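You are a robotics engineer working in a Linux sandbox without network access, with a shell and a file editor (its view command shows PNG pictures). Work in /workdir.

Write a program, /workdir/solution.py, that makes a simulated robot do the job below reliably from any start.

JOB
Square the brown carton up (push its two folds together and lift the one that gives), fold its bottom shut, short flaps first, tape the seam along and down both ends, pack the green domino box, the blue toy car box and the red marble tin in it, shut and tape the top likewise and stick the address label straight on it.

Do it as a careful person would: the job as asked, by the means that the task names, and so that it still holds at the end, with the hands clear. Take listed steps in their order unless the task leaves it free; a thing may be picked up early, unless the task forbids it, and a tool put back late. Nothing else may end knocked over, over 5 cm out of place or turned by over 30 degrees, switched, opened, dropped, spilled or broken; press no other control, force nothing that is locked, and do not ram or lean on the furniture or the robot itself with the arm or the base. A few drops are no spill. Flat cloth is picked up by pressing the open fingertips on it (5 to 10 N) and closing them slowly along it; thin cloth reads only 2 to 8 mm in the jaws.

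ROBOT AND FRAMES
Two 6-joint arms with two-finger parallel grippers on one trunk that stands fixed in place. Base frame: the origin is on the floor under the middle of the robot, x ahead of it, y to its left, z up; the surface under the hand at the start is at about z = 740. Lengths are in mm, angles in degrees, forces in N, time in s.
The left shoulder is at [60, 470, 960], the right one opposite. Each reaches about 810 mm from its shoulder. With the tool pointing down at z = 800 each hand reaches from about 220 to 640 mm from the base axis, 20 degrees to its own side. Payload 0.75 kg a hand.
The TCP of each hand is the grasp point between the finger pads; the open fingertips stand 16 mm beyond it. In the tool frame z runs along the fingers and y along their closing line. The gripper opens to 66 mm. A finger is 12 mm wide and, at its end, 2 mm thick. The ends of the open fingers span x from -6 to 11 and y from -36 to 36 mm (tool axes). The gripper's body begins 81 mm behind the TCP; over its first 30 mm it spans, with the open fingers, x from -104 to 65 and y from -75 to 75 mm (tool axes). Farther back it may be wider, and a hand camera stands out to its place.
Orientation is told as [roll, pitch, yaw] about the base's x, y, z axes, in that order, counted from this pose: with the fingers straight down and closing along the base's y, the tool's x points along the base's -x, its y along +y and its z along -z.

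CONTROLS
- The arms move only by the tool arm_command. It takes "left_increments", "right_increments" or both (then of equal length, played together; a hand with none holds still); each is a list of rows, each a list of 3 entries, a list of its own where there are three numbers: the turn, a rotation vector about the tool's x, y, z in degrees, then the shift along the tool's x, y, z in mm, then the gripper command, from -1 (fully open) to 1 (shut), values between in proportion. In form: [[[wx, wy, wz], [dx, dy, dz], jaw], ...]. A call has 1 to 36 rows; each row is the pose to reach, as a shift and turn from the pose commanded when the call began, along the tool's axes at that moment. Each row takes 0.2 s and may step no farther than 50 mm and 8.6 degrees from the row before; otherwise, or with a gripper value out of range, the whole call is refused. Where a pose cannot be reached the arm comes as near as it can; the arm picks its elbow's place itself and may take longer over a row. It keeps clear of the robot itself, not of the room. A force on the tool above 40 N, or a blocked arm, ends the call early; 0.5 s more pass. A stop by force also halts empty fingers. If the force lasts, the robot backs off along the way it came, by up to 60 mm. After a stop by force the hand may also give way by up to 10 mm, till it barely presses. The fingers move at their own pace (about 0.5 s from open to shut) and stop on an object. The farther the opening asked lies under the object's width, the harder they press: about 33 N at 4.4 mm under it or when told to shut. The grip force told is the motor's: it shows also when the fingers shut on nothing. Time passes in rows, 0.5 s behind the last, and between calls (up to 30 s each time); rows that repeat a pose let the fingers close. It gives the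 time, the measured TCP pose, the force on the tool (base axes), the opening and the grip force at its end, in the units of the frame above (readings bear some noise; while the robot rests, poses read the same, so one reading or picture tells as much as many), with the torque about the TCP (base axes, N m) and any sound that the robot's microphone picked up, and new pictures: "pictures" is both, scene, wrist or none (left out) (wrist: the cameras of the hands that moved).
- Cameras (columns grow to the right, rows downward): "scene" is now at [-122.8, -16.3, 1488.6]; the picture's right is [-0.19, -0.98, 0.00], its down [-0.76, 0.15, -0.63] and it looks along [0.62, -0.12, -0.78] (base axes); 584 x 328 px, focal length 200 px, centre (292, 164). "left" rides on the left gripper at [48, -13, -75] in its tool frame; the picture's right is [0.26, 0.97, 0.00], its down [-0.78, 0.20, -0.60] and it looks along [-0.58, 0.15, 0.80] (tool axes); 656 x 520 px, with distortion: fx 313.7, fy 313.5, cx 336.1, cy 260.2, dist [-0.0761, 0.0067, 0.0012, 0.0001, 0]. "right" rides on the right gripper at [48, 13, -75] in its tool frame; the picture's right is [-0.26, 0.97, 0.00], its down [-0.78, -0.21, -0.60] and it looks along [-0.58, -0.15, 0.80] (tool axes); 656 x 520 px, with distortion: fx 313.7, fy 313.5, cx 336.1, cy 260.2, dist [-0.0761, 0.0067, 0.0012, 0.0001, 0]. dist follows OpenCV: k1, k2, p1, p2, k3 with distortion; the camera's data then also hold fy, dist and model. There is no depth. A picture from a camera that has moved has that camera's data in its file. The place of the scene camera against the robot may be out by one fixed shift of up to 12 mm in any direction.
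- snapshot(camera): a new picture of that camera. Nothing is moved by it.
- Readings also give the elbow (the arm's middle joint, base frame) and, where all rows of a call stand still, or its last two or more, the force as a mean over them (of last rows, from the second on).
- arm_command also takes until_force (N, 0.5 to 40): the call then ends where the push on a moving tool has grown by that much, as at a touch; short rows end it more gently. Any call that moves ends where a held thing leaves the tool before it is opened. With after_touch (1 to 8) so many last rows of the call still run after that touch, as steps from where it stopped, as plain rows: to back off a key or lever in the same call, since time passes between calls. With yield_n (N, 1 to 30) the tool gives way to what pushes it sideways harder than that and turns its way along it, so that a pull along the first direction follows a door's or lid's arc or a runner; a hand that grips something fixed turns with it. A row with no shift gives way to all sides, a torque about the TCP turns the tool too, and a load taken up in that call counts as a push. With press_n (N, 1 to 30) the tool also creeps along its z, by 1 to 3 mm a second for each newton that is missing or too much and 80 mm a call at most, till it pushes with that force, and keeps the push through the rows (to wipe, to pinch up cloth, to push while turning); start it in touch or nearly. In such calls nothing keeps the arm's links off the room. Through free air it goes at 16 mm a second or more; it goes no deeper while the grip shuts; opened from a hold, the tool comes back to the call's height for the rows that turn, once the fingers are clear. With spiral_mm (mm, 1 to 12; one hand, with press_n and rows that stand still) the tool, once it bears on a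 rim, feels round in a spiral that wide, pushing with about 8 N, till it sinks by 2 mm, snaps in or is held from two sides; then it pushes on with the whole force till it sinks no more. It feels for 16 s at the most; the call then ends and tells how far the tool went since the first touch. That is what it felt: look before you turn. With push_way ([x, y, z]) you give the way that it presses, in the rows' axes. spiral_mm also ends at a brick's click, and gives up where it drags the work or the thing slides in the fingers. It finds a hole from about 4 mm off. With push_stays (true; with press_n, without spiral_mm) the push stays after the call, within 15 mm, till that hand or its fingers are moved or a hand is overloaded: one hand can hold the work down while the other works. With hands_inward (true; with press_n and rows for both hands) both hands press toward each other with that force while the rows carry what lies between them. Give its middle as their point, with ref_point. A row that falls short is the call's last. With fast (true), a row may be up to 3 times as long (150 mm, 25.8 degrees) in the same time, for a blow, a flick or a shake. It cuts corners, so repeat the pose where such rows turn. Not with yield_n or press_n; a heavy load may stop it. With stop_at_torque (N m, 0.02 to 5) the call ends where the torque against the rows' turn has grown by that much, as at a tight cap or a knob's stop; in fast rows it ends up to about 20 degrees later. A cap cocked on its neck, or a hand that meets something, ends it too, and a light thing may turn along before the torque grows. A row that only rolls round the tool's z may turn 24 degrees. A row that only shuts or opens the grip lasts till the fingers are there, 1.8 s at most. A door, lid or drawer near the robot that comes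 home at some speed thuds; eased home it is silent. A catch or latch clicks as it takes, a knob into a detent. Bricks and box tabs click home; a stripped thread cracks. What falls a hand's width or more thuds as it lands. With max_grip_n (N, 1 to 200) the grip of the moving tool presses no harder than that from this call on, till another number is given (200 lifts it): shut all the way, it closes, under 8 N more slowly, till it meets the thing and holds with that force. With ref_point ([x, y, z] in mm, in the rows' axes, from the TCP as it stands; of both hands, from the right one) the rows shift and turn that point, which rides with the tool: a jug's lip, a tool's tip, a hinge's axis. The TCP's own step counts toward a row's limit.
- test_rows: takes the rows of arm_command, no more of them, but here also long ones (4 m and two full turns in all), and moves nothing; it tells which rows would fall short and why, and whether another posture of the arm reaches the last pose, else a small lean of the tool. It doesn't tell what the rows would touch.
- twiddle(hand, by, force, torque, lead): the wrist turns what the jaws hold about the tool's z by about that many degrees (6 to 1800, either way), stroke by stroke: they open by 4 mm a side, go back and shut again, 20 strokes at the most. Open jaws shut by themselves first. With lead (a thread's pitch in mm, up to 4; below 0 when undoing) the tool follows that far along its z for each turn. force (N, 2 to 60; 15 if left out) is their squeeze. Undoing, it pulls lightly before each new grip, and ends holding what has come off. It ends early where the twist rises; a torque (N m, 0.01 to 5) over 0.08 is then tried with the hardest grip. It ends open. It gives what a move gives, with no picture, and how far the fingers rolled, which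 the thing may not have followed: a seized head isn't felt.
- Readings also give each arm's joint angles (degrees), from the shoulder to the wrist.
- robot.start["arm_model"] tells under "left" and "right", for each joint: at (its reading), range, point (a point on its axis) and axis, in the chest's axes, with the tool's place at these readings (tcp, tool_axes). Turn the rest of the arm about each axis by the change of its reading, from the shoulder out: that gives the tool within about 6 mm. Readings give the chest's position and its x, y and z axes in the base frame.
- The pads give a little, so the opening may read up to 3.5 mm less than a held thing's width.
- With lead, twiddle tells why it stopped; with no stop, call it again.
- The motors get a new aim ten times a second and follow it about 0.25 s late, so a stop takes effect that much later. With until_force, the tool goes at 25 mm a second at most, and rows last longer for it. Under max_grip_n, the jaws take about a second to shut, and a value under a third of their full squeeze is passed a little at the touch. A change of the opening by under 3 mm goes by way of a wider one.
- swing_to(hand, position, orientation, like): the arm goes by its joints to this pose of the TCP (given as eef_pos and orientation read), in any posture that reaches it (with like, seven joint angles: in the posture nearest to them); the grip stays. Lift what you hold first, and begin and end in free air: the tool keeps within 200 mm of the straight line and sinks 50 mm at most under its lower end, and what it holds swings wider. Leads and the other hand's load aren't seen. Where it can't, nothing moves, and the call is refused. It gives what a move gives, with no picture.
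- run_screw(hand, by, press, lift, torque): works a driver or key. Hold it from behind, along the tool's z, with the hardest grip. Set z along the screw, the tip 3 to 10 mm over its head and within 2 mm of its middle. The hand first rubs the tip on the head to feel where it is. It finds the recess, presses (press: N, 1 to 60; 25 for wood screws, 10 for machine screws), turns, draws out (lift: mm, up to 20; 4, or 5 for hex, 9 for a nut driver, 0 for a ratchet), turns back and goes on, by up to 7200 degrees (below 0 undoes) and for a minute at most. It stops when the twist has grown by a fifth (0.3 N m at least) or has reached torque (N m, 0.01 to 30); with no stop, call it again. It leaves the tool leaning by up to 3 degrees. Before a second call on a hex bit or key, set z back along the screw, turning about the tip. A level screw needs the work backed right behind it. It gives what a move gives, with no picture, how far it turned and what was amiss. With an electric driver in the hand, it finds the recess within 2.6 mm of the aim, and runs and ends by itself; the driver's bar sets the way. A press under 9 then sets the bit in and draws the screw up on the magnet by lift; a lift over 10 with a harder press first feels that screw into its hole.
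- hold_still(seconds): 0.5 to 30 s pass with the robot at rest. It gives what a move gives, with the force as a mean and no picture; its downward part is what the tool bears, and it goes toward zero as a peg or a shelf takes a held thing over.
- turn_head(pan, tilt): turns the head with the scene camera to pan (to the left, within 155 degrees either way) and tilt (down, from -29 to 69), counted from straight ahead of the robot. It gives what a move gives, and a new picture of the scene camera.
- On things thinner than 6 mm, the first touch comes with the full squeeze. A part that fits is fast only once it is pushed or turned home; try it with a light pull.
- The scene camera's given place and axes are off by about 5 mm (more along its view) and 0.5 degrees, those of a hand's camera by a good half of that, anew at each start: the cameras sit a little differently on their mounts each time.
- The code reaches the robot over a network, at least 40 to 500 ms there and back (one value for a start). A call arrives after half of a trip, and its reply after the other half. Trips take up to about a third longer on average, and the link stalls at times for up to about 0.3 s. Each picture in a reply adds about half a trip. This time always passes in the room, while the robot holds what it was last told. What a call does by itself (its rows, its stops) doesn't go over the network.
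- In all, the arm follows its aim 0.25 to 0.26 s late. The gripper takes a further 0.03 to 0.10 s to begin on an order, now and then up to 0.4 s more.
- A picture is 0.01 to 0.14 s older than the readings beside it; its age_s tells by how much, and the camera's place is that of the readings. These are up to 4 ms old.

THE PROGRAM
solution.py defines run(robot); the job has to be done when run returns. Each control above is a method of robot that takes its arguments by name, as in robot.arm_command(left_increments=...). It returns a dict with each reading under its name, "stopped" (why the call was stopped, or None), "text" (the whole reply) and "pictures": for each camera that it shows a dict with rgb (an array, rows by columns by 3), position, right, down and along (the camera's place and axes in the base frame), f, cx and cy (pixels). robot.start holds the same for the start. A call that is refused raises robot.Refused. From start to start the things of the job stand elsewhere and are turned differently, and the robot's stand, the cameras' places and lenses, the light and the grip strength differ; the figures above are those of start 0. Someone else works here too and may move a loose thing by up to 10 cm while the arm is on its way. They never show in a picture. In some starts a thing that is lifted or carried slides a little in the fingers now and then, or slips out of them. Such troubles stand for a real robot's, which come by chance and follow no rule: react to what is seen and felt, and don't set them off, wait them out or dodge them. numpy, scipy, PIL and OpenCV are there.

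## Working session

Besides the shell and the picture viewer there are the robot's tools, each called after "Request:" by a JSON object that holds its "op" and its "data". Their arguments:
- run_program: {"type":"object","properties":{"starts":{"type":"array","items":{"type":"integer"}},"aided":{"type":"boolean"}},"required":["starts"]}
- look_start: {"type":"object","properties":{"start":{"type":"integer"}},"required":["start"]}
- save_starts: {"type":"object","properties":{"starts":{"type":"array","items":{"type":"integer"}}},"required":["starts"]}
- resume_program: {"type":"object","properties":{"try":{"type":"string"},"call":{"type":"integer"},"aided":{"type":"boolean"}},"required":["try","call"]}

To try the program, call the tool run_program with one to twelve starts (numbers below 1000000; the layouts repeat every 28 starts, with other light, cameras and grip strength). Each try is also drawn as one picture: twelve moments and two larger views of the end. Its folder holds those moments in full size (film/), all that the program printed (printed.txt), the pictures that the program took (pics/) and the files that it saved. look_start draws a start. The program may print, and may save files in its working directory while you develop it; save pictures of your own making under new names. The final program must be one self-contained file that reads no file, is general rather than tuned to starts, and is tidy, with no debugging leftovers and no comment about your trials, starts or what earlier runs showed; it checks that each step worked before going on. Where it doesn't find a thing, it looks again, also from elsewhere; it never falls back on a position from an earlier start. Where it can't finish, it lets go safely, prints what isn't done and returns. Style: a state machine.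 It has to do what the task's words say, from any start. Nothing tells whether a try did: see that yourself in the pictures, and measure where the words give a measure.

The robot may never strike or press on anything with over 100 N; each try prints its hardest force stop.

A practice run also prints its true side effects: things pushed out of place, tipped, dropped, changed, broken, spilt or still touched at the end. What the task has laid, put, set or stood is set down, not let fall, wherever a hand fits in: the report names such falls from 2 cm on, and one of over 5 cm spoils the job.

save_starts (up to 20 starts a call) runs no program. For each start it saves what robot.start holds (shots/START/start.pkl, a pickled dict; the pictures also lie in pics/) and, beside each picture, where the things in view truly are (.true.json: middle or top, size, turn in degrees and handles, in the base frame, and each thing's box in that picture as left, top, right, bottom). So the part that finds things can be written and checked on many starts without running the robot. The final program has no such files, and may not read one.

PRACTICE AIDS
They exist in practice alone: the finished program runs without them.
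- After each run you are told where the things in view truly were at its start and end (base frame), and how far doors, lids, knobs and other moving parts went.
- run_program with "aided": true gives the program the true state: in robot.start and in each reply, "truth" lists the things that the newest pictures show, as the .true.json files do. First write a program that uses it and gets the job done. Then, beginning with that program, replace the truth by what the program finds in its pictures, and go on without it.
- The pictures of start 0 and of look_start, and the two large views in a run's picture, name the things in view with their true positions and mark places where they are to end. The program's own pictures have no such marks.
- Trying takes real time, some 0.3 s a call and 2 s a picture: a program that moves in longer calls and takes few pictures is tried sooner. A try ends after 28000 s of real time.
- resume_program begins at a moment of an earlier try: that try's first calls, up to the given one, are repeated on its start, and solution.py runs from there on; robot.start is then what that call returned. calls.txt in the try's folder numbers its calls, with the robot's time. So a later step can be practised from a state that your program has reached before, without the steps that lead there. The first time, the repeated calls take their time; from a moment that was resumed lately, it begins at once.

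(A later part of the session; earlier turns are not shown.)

```bash
cd /workdir && sed -n 60,233p src/a_geo.py && cat src/c_rig.py
```

```text
    return float(np.degrees(np.arctan2(v[1], v[0])))


def Rx(a):
    c, s = cosd(a), sind(a)
    return np.array([[1, 0, 0], [0, c, -s], [0, s, c]])


def Ry(a):
    c, s = cosd(a), sind(a)
    return np.array([[c, 0, s], [0, 1, 0], [-s, 0, c]])


def Rz(a):
    c, s = cosd(a), sind(a)
    return np.array([[c, -s, 0], [s, c, 0], [0, 0, 1]])


def turn(vector):
    """Rotation matrix of a rotation vector in degrees."""
    return cv2.Rodrigues(np.radians(np.asarray(vector, float)))[0]


def turn_of(R):
    """Rotation vector, in degrees, of a rotation matrix."""
    return Rotation.from_matrix(R).as_rotvec(degrees=True)


def from_rpy(angles):
    return Rz(angles[2]) @ Ry(angles[1]) @ Rx(angles[0]) @ TOOL_DOWN


def to_rpy(R):
    return Rotation.from_matrix(R @ TOOL_DOWN).as_euler("xyz", degrees=True)


def axes(z, x=None, y=None):
    """Axes with the given z, and with x or y as near as can be to the given one."""
    z = unit(z)
    if x is not None:
        y = np.cross(z, x)
    x = unit(np.cross(y, z))
    return np.column_stack([x, np.cross(z, x), z])


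class Pose:
    """A rigid frame. pose @ other chains frames; pose.at(...) maps points out of it."""

    def __init__(self, p, R=None):
        self.p = np.array(p, float)
        self.R = np.eye(3) if R is None else np.array(R, float)

    def __matmul__(self, other):
        return Pose(self.p + self.R @ other.p, self.R @ other.R)

    def __add__(self, shift):
        return Pose(self.p + shift, self.R)

    def __sub__(self, shift):
        return Pose(self.p - shift, self.R)

    def inv(self):
        return Pose(-self.R.T @ self.p, self.R.T)

    def at(self, *point):
        return np.asarray(point[0] if len(point) == 1 else point, float) @ self.R.T + self.p

    def local(self, points):
        return (np.asarray(points, float) - self.p) @ self.R

    def shifted(self, *shift):
        return Pose(self.at(*shift), self.R)

    def turned(self, vector, about):
        R = turn(vector)
        return Pose(about + R @ (self.p - about), R @ self.R)

    def blend(self, other, t):
        return Pose(self.p + t * (other.p - self.p), self.R @ turn(t * turn_of(self.R.T @ other.R)))

    def gap(self, other):
        return norm(self.p - other.p), norm(turn_of(self.R.T @ other.R))

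    @property
    def yaw(self):
        return heading(self.R[:, 0])


class Trouble(Exception):
    """A step that did not work out."""


class OutOfReach(Trouble):
    def __init__(self, side, pose):
        super().__init__("the %s hand cannot reach %s" % (side, np.round(pose.p)))


# ---------------------------------------------------------------- arm kinematics

SHOULDER = {"left": V(60, 470, 960), "right": V(60, -470, 960)}
BASE = {side: Pose(point) for side, point in SHOULDER.items()}      # where calibration finds the shoulders to be
SIDE = {"left": 1.0, "right": -1.0}
UPPER_ARM, ELBOW_KINK, FOREARM, HAND = 305.94, 11.31, 300.0, 199.8
JOINT_LOW = V(-175, -104, 2, -175, -105, -175)
JOINT_HIGH = V(175, 70, 178, 175, 126, 175)


def links(side, q, base=None):
    """Elbow, wrist centre and tool pose at the given joint angles, with the arm on its true base or another."""
    s, base = -SIDE[side], base or BASE[side]
    waist = base.R @ Rz(s * q[0])
    elbow = base.p + UPPER_ARM * (waist @ Ry(q[1] + ELBOW_KINK))[:, 2]
    forearm = waist @ Ry(q[1] + q[2])
    wrist = elbow + FOREARM * forearm[:, 2]
    R = forearm @ Rz(s * q[3]) @ Ry(q[4]) @ Rz(s * q[5])
    return elbow, wrist, Pose(wrist + HAND * R[:, 2], R)


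def forward(side, q, base=None):
    return links(side, q, base)[2]


def levers(side, q):
    """How elbow, wrist and TCP move with each joint, in metres a radian: [joint, point, axis]."""
    def points(angles):
        elbow, wrist, tool = links(side, angles)
        return np.array([elbow, wrist, tool.p])
    return (np.array([points(q + 0.01 * row) for row in np.eye(6)]) - points(q)) / np.radians(10)


def postures(side, pose):
    """The two sets of joint angles that give a tool pose (none if it is too far)."""
    s, pose = -SIDE[side], BASE[side].inv() @ pose
    w = pose.p - HAND * pose.R[:, 2]
    d = norm(w)
    if not 60 < d < UPPER_ARM + FOREARM - 0.3:
        return []
    lean = np.degrees(np.arctan2(np.hypot(w[0], w[1]), w[2]))
    q2 = lean - ELBOW_KINK - np.degrees(np.arccos((UPPER_ARM**2 + d * d - FOREARM**2) / (2 * UPPER_ARM * d)))
    q3 = lean - q2 + np.degrees(np.arccos((FOREARM**2 + d * d - UPPER_ARM**2) / (2 * FOREARM * d)))
    M = (Rz(heading(w)) @ Ry(q2 + q3)).T @ pose.R
    q4, q6 = heading(M[:, 2]), heading([-M[2, 0], M[2, 1]])
    q5 = np.degrees(np.arccos(np.clip(M[2, 2], -1, 1)))
    return [V(s * heading(w), q2, q3, s * wrap(q4 + flip), sign * q5, s * wrap(q6 + flip))
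            for flip, sign in ((0, 1), (180, -1))]


def nearest_posture(side, pose, near):
    options = [near + wrap(q - near) for q in postures(side, pose)]
    return min(options, key=lambda q: norm(q - near)) if options else None


def within_reach(side, pose, reach=588.0):
    """The pose, leant about the fingertips toward the shoulder as far as the reach demands."""
    tips = pose.at(0, 0, 16)
    for _ in range(40):
        wrist = pose.at(0, 0, -HAND)
        if norm(wrist - SHOULDER[side]) <= reach:
            break
        pose = pose.turned(unit(np.cross(wrist - tips, SHOULDER[side] - tips)), tips)
    return pose


def raised(side, q, rise, aside=(0, 0)):
    """Joint angles that put the TCP higher without use of the wrist, which may be near its dead point."""
    target, q = forward(side, q).p + V(*aside, rise), np.array(q)
    for _ in range(3):
        q[:3] += np.degrees(np.linalg.solve(levers(side, q)[:3, 2].T, (target - forward(side, q).p) / 1000))
    return q


def slack(q):
    """Degrees left to the nearest joint limit; a nearly straight elbow counts as one."""
    return float(min(np.min(q - JOINT_LOW), np.min(JOINT_HIGH - q), q[2] - 22))

# ---------------------------------------------------------------- moving the arms

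OPEN, SHUT = -1.0, 1.0
Row = namedtuple("Row", "aim q play jaw push")


def jaw_for(gap):
    return float(np.clip(1 - gap / 33.0, OPEN, SHUT))


class Arm:
    """One arm. All poses and joint angles are true ones, that is readings plus offsets."""

    SOFTNESS = V(0.33, 0.21, 0.2, 0.72, 0.3, 2.0)    # degrees that each joint gives per N m
    MASSES = V(0.92, 0.87, 0.3)                      # kg, as if at elbow, wrist and TCP
    STRENGTH = 11.2                                  # N m that the shoulder lifts against its friction

    def __init__(self, side):
        self.side = side
        self.offsets = np.zeros(6)      # true joint angles less the motors' readings
        self.mount = None               # the hand camera in the tool frame
        self.table_colour = None        # as that camera sees it
        self.q_read = None
        self.aim = None                 # pose last commanded, as the motors count
        self.unsure = True              # whether that pose is in doubt, as at first and after a stop
        self.q_goal = None              # joint angles last asked for
        self.play = np.zeros(6)         # the way each joint last moved, -1 to 1
        self.trim = np.zeros(6)         # lag that the friction model leaves over
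        self.push = np.zeros(3)         # force that the tool is to exert
        self.jaw = OPEN
        self.force = np.zeros(3)
        self.gap = 66.0
        self.held = None                # the thing in the fingers
        self.hold = None                # its pose in the tool frame

    def read(self, reply):
        self.q_read = np.delete(V(*reply[self.side + "_joint angles"]), 2)
        self.as_read = Pose(reply[self.side + "_eef_pos"], from_rpy(reply[self.side + "_orientation"]))
        self.force = V(*reply[self.side + "_ft_force"])
        self.gap = reply[self.side + "_finger_gap"]

    @property
    def q(self):
        return self.q_read + self.offsets

    @property
    def pose(self):
        return forward(self.side, self.q)

    @property
    def goal(self):
        return forward(self.side, self.q_goal)

    @property
    def tips(self):
        return self.pose.at(0, 0, 16)

    @property
    def blocked(self):
        """Whether the hand feels more force than friction and the wanted push account for."""
        return norm(self.force + self.push) > 17

    @property
    def has_lost(self):
        """Whether the fingers have shut where they should hold something."""
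        return self.held is not None and self.gap < self.held.width / 2

    @property
    def load(self):
        """Points on what the hand holds, in the tool frame."""
        return self.hold.at(self.held.bulk) if self.held else np.zeros((0, 3))

    def command_for(self, q, play, push=(0, 0, 0)):
        """The pose to command so that weight, friction and the push leave the joints at q."""
        arms = levers(self.side, q)
        load = -9.81 * arms[:, :, 2] @ self.MASSES
        sag = V(0, 0.31, -0.16, 0, 0.05, 0) + V(0, 0.165, 0.13, 0.86, 0.26, 0) * load
        friction = V(0.18, 0.52, 0.43, 0.15, 0.26, 0.2) + V(0, 0.098, 0, 0.25, 0.07, 0) * np.abs(load)
        motors = q - self.offsets - sag + friction * play - self.trim + self.give(q, push)
        return forward(self.side, motors, Pose(SHOULDER[self.side]))

    def reserve(self, q):
        """What the shoulder has to spare for lifting the arm and its load, in N m."""
        reach = norm((forward(self.side, q).at(self.hold.p) - SHOULDER[self.side])[:2]) / 1000 if self.held else 0
        return self.STRENGTH + 9.81 * levers(self.side, q)[1, :, 2] @ self.MASSES - self.push[2] * reach

    def give(self, q, push):
        """How far the joints give way under a push."""
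        return self.SOFTNESS * (levers(self.side, q)[:, 2] @ push) if np.any(push) else np.zeros(6)

    def solve(self, pose, near):
        q = nearest_posture(self.side, pose, near)
        if q is None or slack(q) < -2:
            raise OutOfReach(self.side, pose)
        return q


class Rig:
    """Both arms, and the calls that move them."""

    ROW, ROWS = (49.0, 8.4), 36

    def __init__(self, robot):
        self.robot = robot
        self.left, self.right = self.arms = Arm("left"), Arm("right")
        self.things = []                # what stands on the table
        self.fences = []                # further parts to keep out of
        self.head = ORIGIN              # correction to the told pose of the scene camera
        self.table_colour = None        # as that camera sees it
        self.sounds = []                # all that the microphone has picked up
        self.take(robot.start)
        for arm in self.arms:
            arm.aim, arm.q_goal = arm.as_read, arm.q
            arm.mount = arm.as_read.inv() @ mount_of(robot.start["pictures"][arm.side])

    def take(self, reply):
        for line in re.findall(r"^heard: (.*)", reply.get("text", ""), re.MULTILINE):
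            self.sounds += line.split(", ")
        for arm in self.arms:
            if arm.side + "_eef_pos" in reply:
                arm.read(reply)
                if arm.held:
                    arm.held.pose = arm.pose @ arm.hold
        return reply

    def call(self, name, **arguments):
        return self.take(getattr(self.robot, name)(**arguments))

    def swing(self, arm, q, push=(0, 0, 0)):
        """Go by the joints through free air. This also makes the commanded pose known exactly."""
        arm.play = np.clip(np.trunc((q - arm.q) / 0.3), -1, 1)
        arm.trim = np.zeros(6)
        aim = arm.command_for(q, arm.play, push)
        reply = self.call("swing_to", hand=arm.side, position=aim.p.tolist(), orientation=to_rpy(aim.R).tolist(),
                          like=np.insert(q - arm.offsets, 2, 0).tolist())
        arm.aim, arm.q_goal, arm.unsure = aim, np.array(q), bool(reply["stopped"])

    def run(self, joints, jaws=None, push=None, rest=False, **options):
        """Play lists of joint angles, one list for each moving arm, in step. Trouble if that is stopped.

        jaws gives lists of gripper commands likewise, push the forces to build up on the way.
        With rest the command ends in the middle of the friction, where the joints do not creep.
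        """
        count = max(len(qs) for qs in joints.values())
        plan = {}
        for arm, qs in joints.items():
            grips, force = (jaws or {}).get(arm, [arm.jaw]), (push or {}).get(arm, arm.push)
            plan[arm] = [(qs[min(i, len(qs) - 1)], grips[min(i, len(grips) - 1)],
                          arm.push + (force - arm.push) * min(i + 1, count) / count, i < count + 2)
                         for i in range(count + 3 * rest)]
        done, slips = 0, 0
        while done < count + 3 * rest:
            rows, reached = self.rows_for({arm: steps[done:] for arm, steps in plan.items()})
            stop = self.send(rows, options)
            if not stop:
                done += reached[-1]
                continue
            # Fingers that only brush past card count as holding it, so this stop can be idle.
            slips += 1
            if "left the tool" not in stop or slips > 12 or any(arm.has_lost for arm in joints):
                raise Trouble(stop.splitlines()[0])
            for arm in joints:
                self.swing(arm, arm.q, plan[arm][min(done + reached[-1], count) - 1][2])
            row = re.search(r"row (\d+)", stop)
            done += ([0] + reached)[min(int(row.group(1)) - 1, len(reached))] if row else 0

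    def rows_for(self, plan):
        """Rows for one call, and for each row how many steps of the plan are done after it."""
        last = {arm: Row(arm.aim, arm.q_goal, arm.play, arm.jaw, arm.push) for arm in plan}
        rows, reached = {arm: [] for arm in plan}, []
        for i, steps in enumerate(zip(*plan.values())):
            new, parts = {}, 1
            for arm, (q, jaw, force, moving) in zip(plan, steps):
                urge = q - last[arm].q if norm(q - last[arm].q) > 0.01 else arm.give(q, force - last[arm].push)
                play = np.clip(last[arm].play + urge / 0.15, -1, 1) * moving
                arm.trim = arm.trim * np.exp(-np.abs(q - last[arm].q) / 4)
                new[arm] = Row(arm.command_for(q, play, force), q, play, jaw, force)
                parts = max(parts, *np.ceil(np.divide(last[arm].aim.gap(new[arm].aim), self.ROW)).astype(int))
            if len(reached) + parts > self.ROWS and reached:
                break
            for arm in plan:
                rows[arm] += [new[arm]._replace(aim=last[arm].aim.blend(new[arm].aim, t))
                              for t in np.arange(1, parts + 1) / parts]
            reached += [i] * (parts - 1) + [i + 1]
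            last = new
        return rows, reached

    def send(self, rows, options):
        """One call of arm_command. Gives the reason if it was stopped."""
        arguments = dict(options, pictures="none")
        for arm, arm_rows in rows.items():
            steps = [(arm.aim.inv() @ row.aim, row.jaw) for row in arm_rows]
            arguments[arm.side + "_increments"] = [[turn_of(step.R).tolist(), step.p.tolist(), float(jaw)]
                                                   for step, jaw in steps]
        reply = self.call("arm_command", **arguments)
        for arm in self.arms:
            arm.unsure |= bool(reply["stopped"])
        for arm, arm_rows in rows.items():
            if reply["stopped"]:
                row = min(arm_rows, key=lambda r: sum(r.aim.gap(arm.as_read)))
                arm.aim, arm.q_goal, arm.jaw, arm.push = arm.as_read, arm.q, row.jaw, np.zeros(3)
            else:
                arm.aim, arm.q_goal, arm.play, arm.jaw, arm.push = arm_rows[-1]
        return reply["stopped"]

    def move(self, paths, step=25.0, spin=6.0, hold=0, **options):
        """Move tools along straight lines. paths maps arms to their poses, or is a list of such maps."""
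        if isinstance(paths, list):
            paths = {arm: [stage[arm] for stage in paths] for arm in paths[0]}
        paths = {arm: p if isinstance(p, list) else [p] for arm, p in paths.items()}
        now = {arm: arm.goal for arm in paths}
        joints = {arm: [] for arm in paths}
        for i in range(max(len(p) for p in paths.values())):
            ahead = {arm: p[min(i, len(p) - 1)] for arm, p in paths.items()}
            longest = max(max(np.divide(now[arm].gap(ahead[arm]), (step, spin))) for arm in paths)
            parts = max(1, int(np.ceil(longest - 1e-6)))
            for arm in paths:
                for t in np.arange(1, parts + 1) / parts:
                    near = joints[arm][-1] if joints[arm] else arm.q_goal
                    joints[arm].append(arm.solve(now[arm].blend(ahead[arm], t), near))
            now = ahead
        self.run({arm: qs + qs[-1:] * hold for arm, qs in joints.items()}, **options)

    def glide(self, arm, stops, step=42.0, spin=7.5, past=None, **options):
        """Move by the joints, evenly, through a list of joint angles, and more slowly close past solids."""
        joints, q = [], arm.q_goal
        for stop in stops:
            probe = [forward(arm.side, q + t * (stop - q)) for t in np.linspace(0, 1, 9)]
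            parts = max(max(np.divide(a.gap(b), (step, spin))) for a, b in zip(probe, probe[1:])) * 8
            parts = int(np.ceil(max(parts, np.abs(stop - q).max() / 10, 1)))
            for ahead in np.linspace(q, stop, parts + 1)[1:]:
                rows = int(np.ceil(55 / max(clearance(arm, ahead, past), 20))) if past else 1
                joints += list(np.linspace(q, ahead, rows + 1)[1:])
                q = ahead
        self.run({arm: joints}, **options)

    def other(self, arm):
        return self.left if arm is self.right else self.right

    def standing(self, *but):
        """The things with a known place that are in no hand."""
        return [t for t in self.things if t.pose and t not in but + (self.left.held, self.right.held)]

    def surroundings(self, *but, table=True):
        loose = [part for thing in self.standing(*but) for part in thing.room_taken()]
        return [TABLE_TOP] * table + [STAND] + self.fences + loose

    def obstacles(self, arm):
        return Solids(self.surroundings() + room_taken(self.other(arm)))

    def posture_for(self, arm, poses):
        """Joint angles for the first pose, such that the others can follow without a wrist flip."""
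        best = None
        for first in postures(arm.side, poses[0]):
            qs = [first]
            for a, b in zip(poses, poses[1:]):
                for t in (0.25, 0.5, 0.75, 1):
                    qs.append(None if qs[-1] is None else nearest_posture(arm.side, a.blend(b, t), qs[-1]))
            if qs[-1] is not None and min(map(slack, qs)) >= 0:
                cost = joint_length(first, arm.q_goal) + 8 * max(12 - min(map(slack, qs)), 0) + 40 * (first[4] < 0)
                if best is None or cost < best[0]:
                    best = cost, first
        if best is None:
            raise OutOfReach(arm.side, poses[0])
        return best[1]

    def travel(self, arm, *poses, jaw=None):
        """Go round all obstacles to the first pose, or to joint angles. The other poses are the ones to follow."""
        target = self.posture_for(arm, poses) if isinstance(poses[0], Pose) else poses[0]
        jaw = arm.jaw if jaw is None else jaw
        arm.gap = max(arm.gap, 33 * (1 - jaw))
        solids = self.obstacles(arm)
        self.glide(arm, find_route(arm, target, solids), past=solids, jaws={arm: [jaw]}, rest=not arm.unsure)
        if arm.unsure:
            self.swing(arm, target, arm.push)

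    def settle(self, *arms, within=2.5, tries=2):
        """Correct what is left between the goal and the reading. For free air only."""
        for _ in range(tries):
            off = [a for a in arms if max(np.divide(a.pose.gap(a.goal), (1, 0.4))) > within and not a.blocked]
            if not off:
                return
            for arm in off:
                error = arm.q - arm.q_goal
                error[np.abs(error) < V(0.06, 0.06, 0.08, 0.15, 0.15, 0.25)] = 0
                reverse = error * arm.play > 0
                error[reverse & (np.abs(error) < 0.25)] = 0
                arm.play = np.where(error != 0, -np.sign(error), arm.play)
                arm.trim = np.clip(np.where(reverse & (error != 0), -0.1 * np.sign(error), arm.trim + error), -2, 2)
            self.run({arm: [arm.q_goal] for arm in off}, rest=True)

    def grip(self, jaws, rows=3, **options):
        self.run({arm: [arm.q_goal] * rows for arm in jaws}, {arm: [jaw] for arm, jaw in jaws.items()}, **options)

    def press(self, forces, rows=3):
        self.run({arm: [arm.q_goal] * rows for arm in forces}, push=forces)

    def bear_down(self, arm, force):
        """Press down, and go lower till that is felt."""
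        self.press({arm: -force * UP}, rows=6)
        for _ in range(3):
            if arm.force[2] < 0.75 * force:
                self.move({arm: arm.goal - 3 * UP})

    def picture(self, arm=None):
        """A new picture of an arm's camera, or of the scene camera, with its true place."""
        name = arm.side if arm else "scene"
        data = self.call("snapshot", camera=name)["pictures"][name]
        hands = []
        for each in self.arms:
            fingers, limbs, body = arm_parts(each.side, each.q, each.gap)
            hands += fingers + limbs + [body] * (each is not arm)
        pose = arm.pose @ arm.mount if arm else self.head @ mount_of(data)
        return Camera(data, pose, hands, (arm or self).table_colour)
```

```bash
cd /workdir && cat tools/mk; cat dev/hx.py; ls dev; ls runs/093 runs/093/126* | head -40
```

```text
#!/usr/bin/env python3
# mk [stop=a,b] [x=extra.py] [run:call ...]: build a dev solution;  mk final: the plain one
import sys, glob, pickle, zlib, base64, time, py_compile
src = ''.join(open(f).read() for f in sorted(glob.glob('/workdir/src/[a-y]_*.py')))
if sys.argv[1:] != ['final']:
    src += open('/workdir/dev/hx.py').read()
    for a in sys.argv[1:]:
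        if a.startswith('stop='): src += '\nSTOP = %r\n' % a[5:].split(',')
        elif a.startswith('x='): src += open('/workdir/dev/' + a[2:]).read()
        else:
            r, c = a.split(':'); d = glob.glob('/workdir/runs/%s*' % r.replace('/', '_start'))[0] if '/' not in r else '/workdir/runs/' + r.replace('/', '_start')
            print(d.split('/')[-1], c)
            src += '\nRESUME.append(%r)\n' % base64.b64encode(zlib.compress(pickle.load(open(d + '/dev.pk', 'rb'))['hist'][int(c)]))
open('/workdir/solution.py', 'w').write(src); py_compile.compile('/workdir/solution.py', doraise=True); print('built', time.strftime('%T'))

# ---- dev harness
import pickle, base64, zlib, sys, traceback, io, types, time as _time
np.set_printoptions(precision=1, suppress=True, linewidth=200)
KNOWN = ('clock', 'left_', 'right_', 'chest', 'head pan', 'left joints', 'right joints', 'truth', 'stops so far')
DEV = dict(calls=0, clock=0.0, state='', job=None); TRACE = []; HIST = {}; SEEN = {}; PICS = {}; FITS = []
STATES = [n for n in '''calibrate survey inspect make_room loosen square stand_up fold_bottom_ends fold_sides hold_shut fetch_gun tape check_tape
 turn_over pack check_packed close_gap fold_top shift stick_label check_label recover'''.split() if hasattr(Job, n)]
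class _P(pickle.Pickler):
    def persistent_id(self, o):
        if isinstance(o, (type, types.FunctionType)) and globals().get(o.__name__) is o and o.__module__ == Job.__module__: return o.__name__
class _U(pickle.Unpickler):
    def persistent_load(self, n): return globals()[n]
def dumps(o): f = io.BytesIO(); _P(f).dump(o); return f.getvalue()
def loads(b): return _U(io.BytesIO(b)).load()
def caller():
    f = sys._getframe(2); out = []
    while f:
        if f.f_code.co_name in STATES: return '%s:%d %s' % (f.f_code.co_name, f.f_lineno, '>'.join(out[::-1][:2]))
        out.append(f.f_code.co_name); f = f.f_back
    return ''
def log(*a): print('#%d t%.0f' % (DEV['calls'], DEV['clock']), *a)
_call = Rig.call
def call(self, name, **k):
    r = _call(self, name, **k); DEV['calls'] += 1; DEV['clock'] = r.get('clock', DEV['clock']); where = caller()
    SEEN.update({t['name']: t for t in r.get('truth', [])})
    extra = [l for l in r.get('text', '').split('\n') if l and l != 'taken' and not l.startswith(KNOWN)]
    if extra and not all(e.startswith('heard: rip') for e in extra): log('   !', where, ' | '.join(extra)[:170])
    TRACE.append(dict(n=DEV['calls'], t=DEV['clock'], name=name, where=where, truth=r.get('truth'), extra=extra,
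                      arms={a.side: dict(q=a.q, goal=a.q_goal, play=a.play, trim=a.trim, push=a.push, force=a.force, gap=a.gap, jaw=a.jaw, held=a.held and a.held.name) for a in self.arms},
                      things={t.name: (t.pose.p, t.pose.R, t.angles.copy()) for t in self.things if t.pose}))
    return r
Rig.call = call
_send = Rig.send
def send(self, rows, options):
    stop = _send(self, rows, options)
    for a in rows: TRACE[-1]['arms'][a.side].update(play=[r.play for r in rows[a] if r.play.any()][-1:], goal=rows[a][-1].q, push=rows[a][-1].push, jaw=rows[a][-1].jaw)
    return stop
Rig.send = send
_picture = Rig.picture
def picture(self, arm=None):
    c = _picture(self, arm); c.n = DEV['calls']
    PICS[c.n] = dict(name=arm.side if arm else 'scene', p=c.pose.p, R=c.pose.R, hands=c.hands, table=c.table_colour, where=caller()); return c
Rig.picture = picture
_fit = fit
def fit(thing, cameras, spread, others=(), coarsest=16):
    before = dumps(thing); P, A = thing.pose, thing.angles; m = _fit(thing, cameras, spread, others, coarsest); by = sys._getframe(1).f_code.co_name.replace('<genexpr>', 'has_moved').replace('confirm_best', 'confirm')
    if by != 'search' and coarsest:
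        FITS.append(dict(n=DEV['calls'], by=by, thing=before, after=dumps(thing), pics=[getattr(c, 'n', 0) for c in cameras], spread=spread, others=others, coarsest=coarsest, match=tuple(m)))
        D = P.inv() @ thing.pose
        log('  ', by, thing.name, 'q%.2f s%.2f' % m, 'd', D.p.round().astype(int), turn_of(D.R).round().astype(int), *([thing.angles.round().astype(int)] if len(A) else []), *error(thing))
    return m
def error(thing):
    name = {'tape gun': 'red tape gun', 'label': 'address label', 'domino box': 'green domino box', 'toy car box': 'blue toy car box', 'marble tin': 'red marble tin'}.get(thing.name)
    t = {t['name']: t for t in TRACE[-1]['truth'] or []}.get(name)
    return ['err', (thing.pose.local(t['centre']) - V(0, 0, {'tape gun': 29, 'label': 75}.get(thing.name, thing.points[:, 2].max() / 2))).round().astype(int)] if t else []
_share = Camera.share
def share(self, colour, points):
    r = _share(self, colour, points)
    if sys._getframe(1).f_code.co_name in ('check_packed',): SHARES.append('%s %.3f/%.1f' % (colour, *r))
    return r
Camera.share = share; SHARES = []
_warmth = Camera.warmth
def warmth(self, points):
    r = _warmth(self, points)
    if len(points) > 10: SHARES[-1] = '%.1f' % (SHARES[-1] - r)
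    else: SHARES.append(r)
    return r
Camera.warmth = warmth
def goods_truth():
    c = SEEN.get('brown carton inside'); out = []
    if c and DEV['job'].crease == UPRIGHT:
        F = Pose((*c['top'][:2], 740), Rz(wrap(c['yaw'] + 35, 180) - 35))
        for n, t in SEEN.items():
            if ('box' in n or 'tin' in n or n == 'address label') and norm(F.local(t['centre'])[:2]) < 130:
                out.append('%s %s %d/%d' % (n.split()[1][:3], F.local(t['centre']).round().astype(int), wrap(t['yaw'] - F.yaw, 90) * ('tin' not in n), t['tilt']))
    return ' '.join(out)
def carton_truth():
    T = {n.replace('brown carton', 'c').strip(): t for n, t in SEEN.items() if n.startswith('brown carton')}
    if 'c' not in T: return ''
    return '%s yaw %s tilt %s ' % (np.round(T['c']['centre']).astype(int), T['c'].get('yaw'), T['c'].get('tilt')) + ' '.join(
        '%s=%.0f' % (''.join(w[0] for w in n.split()[1:] if w != 'flap'), t['now']) for n, t in sorted(T.items()) if 'now' in t and abs(t['now']) >= .5)
class Stop(BaseException): pass
def wrap_state(name):
    inner = getattr(Job, name)
    def state(self):
        key = DEV['calls']
        HIST[key] = dumps(dict(job={k: v for k, v in self.__dict__.items() if k not in ('robot', 'trouble')}, base=BASE, state=name, calls=key, clock=DEV['clock'], seen=SEEN))
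        c = self.carton
        if name != 'inspect': log('==', name, *([c.pose.p[:2].round().astype(int), round(c.pose.yaw), c.angles.round().astype(int)] if c.pose else []), '| truth', carton_truth())
        DEV.setdefault('visits', Counter())[name] += 1
        if name in STOP or '%s%d' % (name, DEV['visits'][name]) in STOP:
            if DEV['state']: raise Stop()
        DEV['state'] = name
        if name == 'recover':
            DEV['recovers'] = DEV.get('recovers', 0) + 1
            if DEV['recovers'] > RECOVERS: raise Stop()
        SHARES.clear(); result = inner(self)
        if name.startswith(('check', 'close')): log('  ->', result, *SHARES, goods_truth())
        return result
    setattr(Job, name, state)
RECOVERS = 3; STOP = (); RESUME = []
for _n in STATES: wrap_state(_n)
def run(robot):
    for side in SIDE: robot.start.setdefault('pictures', {}).setdefault(side, dict(position=[0, 0, 0], along=[0, 0, 1], right=[1, 0, 0]))
    job = DEV['job'] = Job(robot); state = 'calibrate'
    off = lambda S: max(np.abs(a.q_read - b.q_read).max() for a, b in zip(job.arms, S['job']['arms']))
    for S in sorted((loads(zlib.decompress(base64.b64decode(blob))) for blob in RESUME), key=off):
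        if robot.start.get('clock', 0) > 5:
            print('resumed, off by', *[a.q_read - b.q_read for a, b in zip(job.arms, S['job']['arms'])])
            job.__dict__.update(S['job']); BASE.update(S['base']); SEEN.update(S['seen']); DEV.update(calls=S['calls'], clock=S['clock']); state = S['state'].replace('lift_fold', 'square')
            globals().get('patch', lambda j: None)(job); break
    else:
        if robot.start.get('clock', 0) > 5: print('no state to resume'); return
    try: job.work(state)
    except Stop: pass
    except Exception: print(traceback.format_exc()[-1200:])
    log('end')
    pickle.dump(dict(hist=HIST, trace=TRACE, pics=PICS, fits=FITS, base={k: (v.p, v.R) for k, v in BASE.items()}), open('dev.pk', 'wb')); print(' ' * 2500)
devlib.py
e1.py
e10.py
e11.py
e12.py
e13.py
e14.py
e15.py
e16.py
e17.py
e18.py
e19.py
e2.py
e20.py
e21.py
e22.py
e23.py
e24.py
e25.py
e26.py
e27.py
e28.py
e29.py
e3.py
e30.py
e31.py
e32.py
e33.py
e34.py
e35.py
e36.py
e37.py
e38.py
e39.py
e4.py
e40.py
e5.py
e6.py
e7.py
e8.py
e9.py
final_088.py
final_091.py
final_094.py
hx.py
kin.py
lib0.py
old_cam.py
src_v1
src_v10
src_v2
src_v3
src_v4
src_v5
src_v6
src_v7
src_v8
src_v9
x1.py
x41.py
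x42.py
x43.py
x44.py
x45.py
x_drag.py
xp.pyls: cannot access 'runs/093': No such file or directory
ls: cannot access 'runs/093/126*': No such file or directory
```

```bash
cd /workdir && ls -d runs/09* | tr '\n' ' '; ls runs/093_start126 runs/093_start126/film; ls runs/093_start126/pics | tail -40 | tr '\n' ' '; W=170 tools/log 093 126 | tail -30; cat dev/devlib.py | head -80
```

```text
runs/090_start100 runs/091_start100 runs/091_start115 runs/091_start117 runs/091_start120 runs/092_start123 runs/092_start124 runs/092_start125 runs/092_start126 runs/092_start127 runs/092_start128 runs/092_start129 runs/092_start130 runs/092_start131 runs/092_start132 runs/092_start133 runs/092_start134 runs/093_start109 runs/093_start119 runs/093_start126 runs/093_start7 runs/094_start135 runs/094_start136 runs/094_start137 runs/094_start138 runs/094_start139 runs/094_start140 runs/094_start141 runs/094_start142 runs/094_start143 runs/094_start144 runs/094_start145 runs/094_start146 runs/093_start126:
calls.txt
dev.pk
film
film.png
pics
printed.txt
solution.py

runs/093_start126/film:
00_0s.png
01_43s.png
02_111s.png
03_142s.png
04_195s.png
05_255s.png
06_351s.png
07_446s.png
08_512s.png
09_554s.png
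10_633s.png
11_681s.png
320_right.json 320_right.png 322_right.json 322_right.png 325_scene.json 325_scene.png 327_left.json 327_left.png 330_right.json 330_right.png 333_left.json 333_left.png 336_right.json 336_right.png 339_left.json 339_left.png 343_right.json 343_right.png 349_left.json 349_left.png 350_right.json 350_right.png 351_scene.json 351_scene.png 353_right.json 353_right.png 356_scene.json 356_scene.png 358_left.json 358_left.png 361_right.json 361_right.png 364_left.json 364_left.png 367_right.json 367_right.png 370_left.json 370_left.png 374_right.json 374_right.png #94 t176 == square [495 -80] -93 [8] | [483 -79 742] -93 lw=9
#128 t242 == stand_up [486 -179] -93 [82] | [476 -179 742] -93 lw=82
#144 t280 == fold_bottom_ends [414 -59] -89 [3 4 3 -2 4] | [316 -60 872] -89 tilt 89 bt=1 lw=88
#147 t288 has_moved carton q0.69 s0.98 d [-1 1 0] [0 0 1] [3 4 3 -2 4]
#150 t297 ! fold_bottom_ends:1795 pinch_ends>move stopped in row 8 (right hand): the held thing left the tool
#161 t317 confirm carton q0.83 s0.94 d [-4 -3 0] [0 0 -8] [2 40 50 0 1]
#161 t317 == fold_sides [407 -71] -41 [2 95 95 0 1] | [337 -133 876] -41 ft=-3 lb=101 lw=88 rb=101 rt=1
#173 t351 == hold_shut [407 -69] -41 [3 95 95 47 48] | [337 -132 876] -41 bb=46 fb=46 ft=-2 lb=89 lw=88 rb=97 rt=1
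#187 t383 == fetch_gun [402 -75] -41 [3 95 95 90 90] | [332 -137 876] -41 bb=90 bt=-3 fb=90 ft=2 lb=92 lw=88 rb=97 rt=1
#201 t417 == tape [402 -75] -41 [3 95 95 90 90] | [332 -137 876] -41 bb=90 bt=-3 fb=90 ft=2 lb=92 lw=88 rb=97 rt=1
#211 t430 ! tape:1920 roll>move stopped in row 5 (right hand): the held thing left the tool
tape: stopped in row 5 (right hand): the held thing left the tool
#211 t430 == recover [402 -75] -41 [3 95 95 90 90] | [334 -137 876] -41 bb=89 bt=-3 fb=90 ft=1 lb=91 lw=88 rb=96 rt=1
#221 t446 confirm carton q0.74 s0.93 d [-24 3 0] [0 0 -3] [3 95 95 90 90]
#221 t446 confirm carton q0.85 s0.90 d [-23 3 0] [0 0 -2] [3 95 95 52 53]
#221 t446 == shift [386 -57] -43 [3 95 95 52 53] | [313 -116 876] -44 bb=53 bt=-1 fb=53 ft=-2 lb=90 lw=88 rb=96 rt=6
#236 t478 == hold_shut [414 -70] -40 [2 95 95 53 53] | [344 -133 876] -40 bb=53 fb=53 ft=-2 lb=90 lw=88 rb=96 rt=6
hold_shut: the tape gun is not to be found
#257 t523 == recover [414 -70] -40 [2 95 95 53 53] | [344 -133 876] -40 bb=53 fb=53 ft=-2 lb=90 lw=88 rb=96 rt=6
#264 t532 == hold_shut [413 -70] -41 [2 95 95 54 52] | [344 -133 876] -40 bb=53 fb=53 ft=-2 lb=90 lw=88 rb=96 rt=6
#274 t549 confirm tape gun q0.24 s1.00 d [4 14 0] [0 0 7] err [-21 17 20]
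#284 t565 confirm tape gun q0.21 s1.00 d [1 15 0] [0 0 7] err [-19 17 20]
#294 t582 confirm tape gun q0.22 s1.00 d [3 5 0] [0 0 1] err [-22 24 20]
hold_shut: the tape gun is not to be found
#315 t624 == recover [413 -70] -41 [2 95 95 54 52] | [344 -133 876] -40 bb=53 fb=53 ft=-2 lb=90 lw=88 rb=96 rt=6
#322 t632 == hold_shut [414 -70] -40 [2 95 95 52 52] | [344 -133 876] -40 bb=53 fb=53 ft=-2 lb=90 lw=88 rb=96 rt=6
#324 t636 confirm tape gun q0.24 s1.00 d [5 15 0] [0 0 8] err [-22 16 20]
hold_shut: the tape gun is not to be found
#345 t681 == recover [414 -70] -40 [2 95 95 52 52] | [344 -133 876] -40 bb=53 fb=53 ft=-2 lb=90 lw=88 rb=96 rt=6
#345 t681 end

# ---- dev helpers
import pickle, base64, zlib
np.set_printoptions(precision=1, suppress=True, linewidth=200)
KNOWN = ('clock', 'left_', 'right_', 'chest', 'head pan', 'left joints', 'right joints', 'truth', 'stops so far')
_take = Rig.take
def take(self, reply):
    extra = [l for l in reply.get('text', '').split('\n') if l and l != 'taken' and not l.startswith(KNOWN)]
    if extra: print('  #%d' % self.calls, ' | '.join(extra)[:260])
    return _take(self, reply)
Rig.take = take
def show(tag, *arms):
    for a in arms:
        print('%s #%d t%.0f %s' % (tag, G.calls, G.reply.get('clock', 0), a.side[0]), a.pose.p, 'e', a.pose.p - a.goal.p, turn_of(a.pose.R @ a.goal.R.T), 'q', a.q.round(), 'F', a.force, 'gap', a.gap)
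PICS = []
def snap(src, tag):
    c = G.picture(src); name = '%s_%s' % (tag, (src if src == 'scene' else src.side)[0])
    cv2.imwrite(name + '.png', c.rgb[..., ::-1])
    meta = dict(p=c.pose.p, R=c.pose.R, f=c.f, centre=c.centre, dist=c.dist, truth=G.reply.get('truth'), arms={a.side: (a.q, a.gap) for a in G.arms})
    pickle.dump(meta, open(name + '.pk', 'wb'))
    return c
def truth(src='scene'):
    r = G.call('snapshot', camera=src); return {t['name'].replace('brown carton', 'c').strip(): t for t in r['truth']}
def angles(T): return ' '.join('%s=%.0f' % (''.join(w[0] for w in n.split()[1:] if w != 'flap'), t['now']) for n, t in sorted(T.items()) if 'now' in t and abs(t['now']) >= .5)
CAL = {7: {'left': ([0.55, 0.13, -0.08, -1.68, 0.49, -0.14], [0.17, 0.01, -0.05, -2.0, 2.72, -0.35]), 'right': ([1.86, 0.07, 0.18, -4.76, -0.85, -2.96], [-0.09, -0.1, -0.02, 3.57, 1.36, -3.7])},
       0: {'left': ([0.59, -0.47, 0.48, 0.31, -3.11, -2.29], [-0.23, -0.14, 0.08, 1.51, -2.88, -5.06]), 'right': ([-0.62, -0.43, -0.04, -0.18, 1.15, 2.43], [-0.04, -0.16, 0.02, -2.14, -1.15, 1.74])}}
def devrig(robot, s):
    global G
    G = Rig(robot); G.head = Pose((0, 0, 0))
    for a in G.arms:
        off, cam = CAL[s][a.side]; m = a.as_read.inv() @ Camera.told(robot.start['pictures'][a.side])
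        a.offsets = V(*off); a.mount = Pose(m.p + cam[3:], turn(cam[:3]) @ m.R); a.q_goal = a.q
    return G
def look_pose(arm, eye, target, spin):
    """tool pose that puts the camera at eye looking at target; spin turns about the view"""
    z = unit(np.subtract(target, eye))
    return Pose(eye, axes(z, x=V(0.01, 1, 0.013)) @ Rz(spin)) @ arm.mount.inv()
def best_look(arm, eye, target, zmin=790):
    best = None
    for spin in range(0, 360, 10):
        P = look_pose(arm, eye, target, spin)
        low = min(P.at(p)[2] for p in [(0, 40, 16), (0, -40, 16)] + [(x, y, -81) for x in (-104, 65) for y in (-75, 75)])
        for q in postures(arm.side, P)[:1]:
            if slack(q) > 4 and low > zmin and q[4] > 12:
                c = norm((q - V(20, 20, 90, 0, 70, 0)) * V(0, .3, .3, 1, .5, .5))
                if best is None or c < best[0]: best = (c, q)
    return None if best is None else best[1]
def save_state(obj, tag):
    r = G.robot; G.robot = None; rep = G.reply; G.reply = None
    pickle.dump(obj, open('state_%s.pk' % tag, 'wb')); G.robot = r; G.reply = rep
    print('STATE', tag, 'at call', G.calls)
def done(): print(' ' * 2500)
import copy, traceback
HIST = {}
def plain(o):
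    if isinstance(o, Pose): return ('Pose', o.p.copy(), o.R.copy())
    if isinstance(o, dict): return {k: plain(v) for k, v in o.items()}
    if isinstance(o, list): return [plain(v) for v in o]
    return copy.deepcopy(o)
def unplain(o):
    if isinstance(o, tuple) and len(o) == 3 and isinstance(o[0], str) and o[0] == 'Pose': return Pose(o[1], o[2])
    if isinstance(o, dict): return {k: unplain(v) for k, v in o.items()}
    if isinstance(o, list): return [unplain(v) for v in o]
    return o
MEM = {}; SEEN = {}
def remember():
    HIST[G.calls] = plain(dict(arms=[a.__dict__ for a in G.arms], head=getattr(G, 'head', None), mem=MEM, calls=G.calls, truth=list(SEEN.values())))
_call = Rig.call
def call(self, name, **k):
    global G
    G = self; remember(); r = _call(self, name, **k)
    if 'clock' in r: self.clock = r['clock']
    SEEN.update({t['name']: t for t in r.get('truth', [])})
    return r
Rig.call = call
def show(tag, *arms):
    for a in arms:
        print('%s #%d t%.0f %s' % (tag, G.calls, getattr(G, 'clock', 0), a.side[0]), a.pose.p, 'e', a.pose.p - a.goal.p, turn_of(a.pose.R @ a.goal.R.T), 'q', a.q.round().astype(int), 'F', a.force.round().astype(int), 'gap', a.gap)
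def resumed(robot):
    global G
```

```bash
cd /workdir && cat src/b_route.py src/d_cam.py
```

```text
# ---------------------------------------------------------------- finding a free way


def lattice(xs, ys, zs):
    return np.array([(x, y, z) for x in xs for y in ys for z in zs], float)


GRIPPER_BODY = np.vstack([lattice((-18, 18), np.linspace(-78, 78, 5), (-75, -112)),
                          lattice((62,), (-34, 0, 34), (-75, -110)),
                          lattice((-119, -99, -79, -58), (-21, 0, 21), np.linspace(-88, -155, 5)),
                          lattice((-32, 32), (-32, 32), (-150, -200))])


FINGER = [np.vstack([lattice((-6, 11), (0, 3), (17,)), lattice((-15, 18), (0, 25), (-38,))]),
          lattice((-15, 18), (0, 42), (-40, -75))]


def hand_points(gap):
    """Points on the outside of a hand, in the tool frame. The fingers are wedges."""
    fingers = [lattice((-6 - 0.25 * d, 11 + 0.25 * d), np.array([-1, 1]) * (gap / 2 + 2 + min(0.45 * d, 24)), (16 - d,))
               for d in (0, 22, 44, 66)]
    return np.vstack(fingers + [GRIPPER_BODY])


def arm_parts(side, q, gap):
    """Fingers, limbs and gripper body as convex parts, to blank them out of pictures."""
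    elbow, wrist, tool = links(side, q)
    fingers = [tool.at(part * V(1, s, 1) + V(0, s * gap / 2, 0)) for s in (-1, 1) for part in FINGER]
    limbs = [np.vstack([lattice((-42, 42), (-42, 42), (-42, 42)) + end for end in ends])
             for ends in ((SHOULDER[side], elbow), (elbow, wrist))]
    return fingers, limbs, tool.at(GRIPPER_BODY)


class Solids:
    """Convex parts to keep clear of, each given by its corner points."""

    def __init__(self, parts):
        faces = [np.unique(ConvexHull(part).equations.round(4), axis=0) for part in parts]
        self.faces, self.first = np.vstack(faces), np.cumsum([0] + [len(f) for f in faces[:-1]])

    def distance(self, points):
        """About how far each point is from the nearest part; below zero inside."""
        return np.maximum.reduceat(points @ self.faces[:, :3].T + self.faces[:, 3], self.first, axis=1).min(1)


ORIGIN = Pose((0, 0, 0))
TABLE_TOP, STAND = lattice((0, 2000), (-2000, 2000), (0, TABLE)), lattice((-500, 185), (-800, 800), (0, 833))


def instruction_card(table_edge):
    """The room at the back of the table where the card with the instructions leans."""
    return Pose((table_edge + 405, 0, TABLE), Ry(22)).at(lattice((0, 300), (-395, 110), (0, 320)))


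def clearance(arm, q, solids):
    """The least distance from hand, load and forearm to the solids."""
    elbow, wrist, tool = links(arm.side, q)
    outline = tool.at(np.vstack([hand_points(arm.gap), arm.load]))
    return min(solids.distance(outline).min(), solids.distance(np.linspace(elbow, wrist, 6)).min() - 40)


def room_taken(arm):
    """An arm where it stands, as parts for the other one to avoid."""
    elbow, wrist, tool = links(arm.side, arm.q_goal)
    forearm = Pose(elbow, axes(wrist - elbow, x=UP)).at(lattice((-40, 40), (-40, 40), (-40, FOREARM + 40)))
    return [forearm] + [tool.at(part) for part in (hand_points(arm.gap), arm.load) if len(part)]


def joint_length(a, b):
    return norm((a - b) * V(1, 1, 0.8, 0.4, 0.5, 0.25))


def find_route(arm, target, solids, margin=28.0):
    """Joint angles to pass, the target last, that keep the arm clear of the solids."""
    nodes = [arm.q_goal, target]
    ends = [(forward(arm.side, q), clearance(arm, q, solids)) for q in nodes]

    def free(q):
        tool = forward(arm.side, q)
        needed = min([margin] + [room - 4 + 0.15 * norm(tool.p - pose.p) for pose, room in ends])
        return slack(q) >= 0 and clearance(arm, q, solids) >= needed

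    def open_between(a, b):
        steps = np.linspace(a, b, int(joint_length(a, b) / 1.5) + 2)
        return all(free(q) for q in np.random.default_rng(0).permutation(steps))

    random = np.random.default_rng(0)
    shut = set()
    for _ in range(8):
        while True:
            cost = np.array([[0 if (i, j) in shut else joint_length(a, b) + 10 for j, b in enumerate(nodes)]
                             for i, a in enumerate(nodes)])
            before = shortest_path(cost, indices=0, return_predecessors=True)[1]
            if before[1] < 0:
                break
            way = [1]
            while way[0]:
                way.insert(0, before[way[0]])
            blocked = next(((i, j) for i, j in zip(way, way[1:]) if not open_between(nodes[i], nodes[j])), None)
            if blocked is None:
                return [nodes[i] for i in way[1:]]
            shut |= {blocked, blocked[::-1]}
        for t in np.repeat((0, 0.5, 1), 5):
            q = nodes[0] + t * (target - nodes[0]) + random.normal(V(-6, -14, 0, 0, 0, 0), V(10, 10, 12, 10, 14, 10))
            if free(q):
                nodes.append(q)
    raise Trouble("there is no free way for the %s arm" % arm.side)

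# ---------------------------------------------------------------- cameras and colours


NEAREST_EDGE = 225      # the robot's stand hides the table nearer than this


def mount_of(data):
    """The pose (x right, y down, z along) that the robot tells for a picture."""
    return Pose(data["position"], axes(data["along"], x=data["right"]))


def ramp(values, low, high):
    return np.clip((values - low) / (high - low), 0, 1)


class Camera:
    """A picture, freed of lens distortion, with the pose that it was taken from."""

    def __init__(self, data, pose, hands=(), table_colour=None):
        rgb = np.asarray(data["rgb"], np.uint8)
        zoom = 2 if data["f"] < 250 else 1
        self.pose, self.hands, self.table_colour = pose, hands, table_colour
        self.size = (rgb.shape[1] * zoom, rgb.shape[0] * zoom)
        self.f, self.centre = data["f"] * zoom * 0.96, V(data["cx"], data["cy"]) * zoom
        lens = np.array([[data["f"], 0, data["cx"]], [0, data.get("fy", data["f"]), data["cy"]], [0, 0, 1]])
        ideal = np.array([[self.f, 0, self.centre[0]], [0, self.f, self.centre[1]], [0, 0, 1]])
        distortion = V(*data.get("dist", np.zeros(5)))
        maps = cv2.initUndistortRectifyMap(lens, distortion, None, ideal, self.size, cv2.CV_32FC1)
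        self.rgb = cv2.remap(rgb, *maps, cv2.INTER_CUBIC, borderMode=cv2.BORDER_REPLICATE)

    def project(self, points):
        local = self.pose.local(points)
        return self.centre + self.f * local[..., :2] / np.maximum(local[..., 2:], 1.0)

    def on_level(self, pixel, z):
        ray = self.pose.R @ np.append((pixel - self.centre) / self.f, 1)
        return self.pose.p + ray * (z - self.pose.p[2]) / min(ray[2], -1e-3)

    def silhouette(self, parts, near=12.0):
        """The mask that convex parts, each given by its corner points, cover in the picture."""
        mask = np.zeros(self.size[::-1], np.uint8)
        for points in parts:
            local = self.pose.local(points)
            ahead, behind = local[local[:, 2] >= near], local[local[:, 2] < near][:, None]
            cuts = ahead + (behind - ahead) * (ahead[:, 2:] - near) / (ahead[:, 2:] - behind[:, :, 2:])
            local = np.vstack([ahead, cuts.reshape(-1, 3)])
            if len(local):
                pixels = np.clip(self.centre + self.f * local[:, :2] / local[:, 2:], -2e4, 2e4)
                cv2.fillConvexPoly(mask, cv2.convexHull(np.round(16 * pixels).astype(np.int32)), 1, cv2.LINE_8, 4)
        return mask

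    @cached_property
    def clear(self):
        """Where the robot is not in the way."""
        return 1 - cv2.dilate(self.silhouette(self.hands), np.ones((7, 7), np.uint8))

    def pixels_at(self, points):
        """Rows and columns of those points that the picture shows."""
        pixels = np.round(self.project(points)).astype(int)
        columns, rows = pixels[((pixels >= 0) & (pixels < self.size)).all(1)].T
        return rows[self.clear[rows, columns] > 0], columns[self.clear[rows, columns] > 0]

    @cached_property
    def colours(self):
        """How surely each pixel has each of the job's colours, from 0 to 1, judged against the table's."""
        smooth = cv2.GaussianBlur(self.rgb.astype(np.float32), None, 0.8)
        r, g, b = np.moveaxis(np.log(smooth + 3) - self.table_colour, 2, 0)
        warm, cool, light = r - g, b - g, np.maximum(np.maximum(r, g), b)
        lit = ramp(light, -1.35, -0.95)
        brownish = ramp(cool, -0.09, -0.19) * ramp(warm, -0.12, -0.02) * ramp(warm + 0.6 * cool, 0.09, 0.02) * lit
        return {"lit": lit, "brown": brownish,
                "table": ramp(np.hypot(warm, cool), 0.14, 0.1) * ramp(np.abs(g), 0.7, 0.5),
                "orange": brownish * ramp(warm - cool, 0.5, 0.7) * ramp(warm, 0.12, 0.2),
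                "red": ramp(warm + 0.4 * cool, 0.3, 0.55) * lit,
                "green": ramp(warm + cool, -0.2, -0.45) * ramp(cool, 0.15, 0.05) * ramp(warm, -0.15, -0.25) * lit,
                "blue": ramp(cool - warm, 0.45, 0.7) * ramp(cool, 0.15, 0.28) * lit,
                "yellow": ramp(cool, -0.3, -0.6) * ramp(warm + 0.15 * cool, 0.08, 0) * ramp(light, 0, 0.3),
                "white": ramp(light - 2.5 * np.maximum(warm, -0.14), 0.55, 0.85)
                * ramp(np.hypot(warm + 0.1, cool), 0.24, 0.17)}

    def share(self, colour, points):
        """How much of a colour the picture shows at these points, and how many of them it shows."""
        seen = self.pixels_at(points)
        return float(self.colours[colour][seen].sum() / max(len(seen[0]), 1)), len(seen[0]) / len(points)

    def warmth(self, points):
        """How much more red than blue the picture has at these points; not a number if it hardly shows them."""
        red, _, blue = self.rgb[self.pixels_at(points)].T + 3.0
        return np.median(np.log(red / blue)) if len(red) > len(points) / 3 else np.nan


def table_colour(cameras):
    """The colour that these pictures show the bare table in, as logarithms."""
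    points = lattice(np.linspace(300, 700, 40), np.linspace(-560, 420, 60), (TABLE,))
    logs = np.log(np.vstack([camera.rgb[camera.pixels_at(points)] for camera in cameras]) + 3.0)
    tints = logs[:, [0, 2]] - logs[:, 1:2]
    middle = V(0.15, -0.12)
    for radius in (0.15, 0.1, 0.07, 0.05, 0.05):
        near = np.linalg.norm(tints - middle, axis=1) < radius
        middle = np.median(tints[near], axis=0) if near.any() else middle
    return (np.median(logs[near if near.any() else ~near, 1]) + V(middle[0], 0, middle[1])).astype(np.float32)


def table_edge(camera):
    """How far ahead the table begins, or comes out from under the robot's stand."""
    rows = [lattice((x,), range(-500, 300, 5), (TABLE,)) for x in range(400, NEAREST_EDGE - 1, -5)]
    shares = V(*(camera.share("table", row)[0] + camera.share("brown", row)[0] for row in rows))
    return rows[np.cumsum(shares - 0.62).argmax()][0, 0]
```

```bash
cd /workdir && python3 - <<'E'
import cv2,numpy as np,glob
d='runs/093_start126/'
a=cv2.imread(d+'film/07_446s.png'); print(a.shape)
b=cv2.imread(sorted(glob.glob(d+'pics/*scene.png'))[-1]); 
c=cv2.imread(d+'pics/353_right.png')
e=cv2.imread(sorted(glob.glob('runs/091_start115/pics/*scene.png'))[-1])
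W=800
r=lambda im:cv2.resize(im,(W,500))
cv2.imwrite('view/a.png',np.vstack([np.hstack([r(a),r(b)]),np.hstack([r(c),r(e)])]))
E
```

```text
(400, 640, 3)
```

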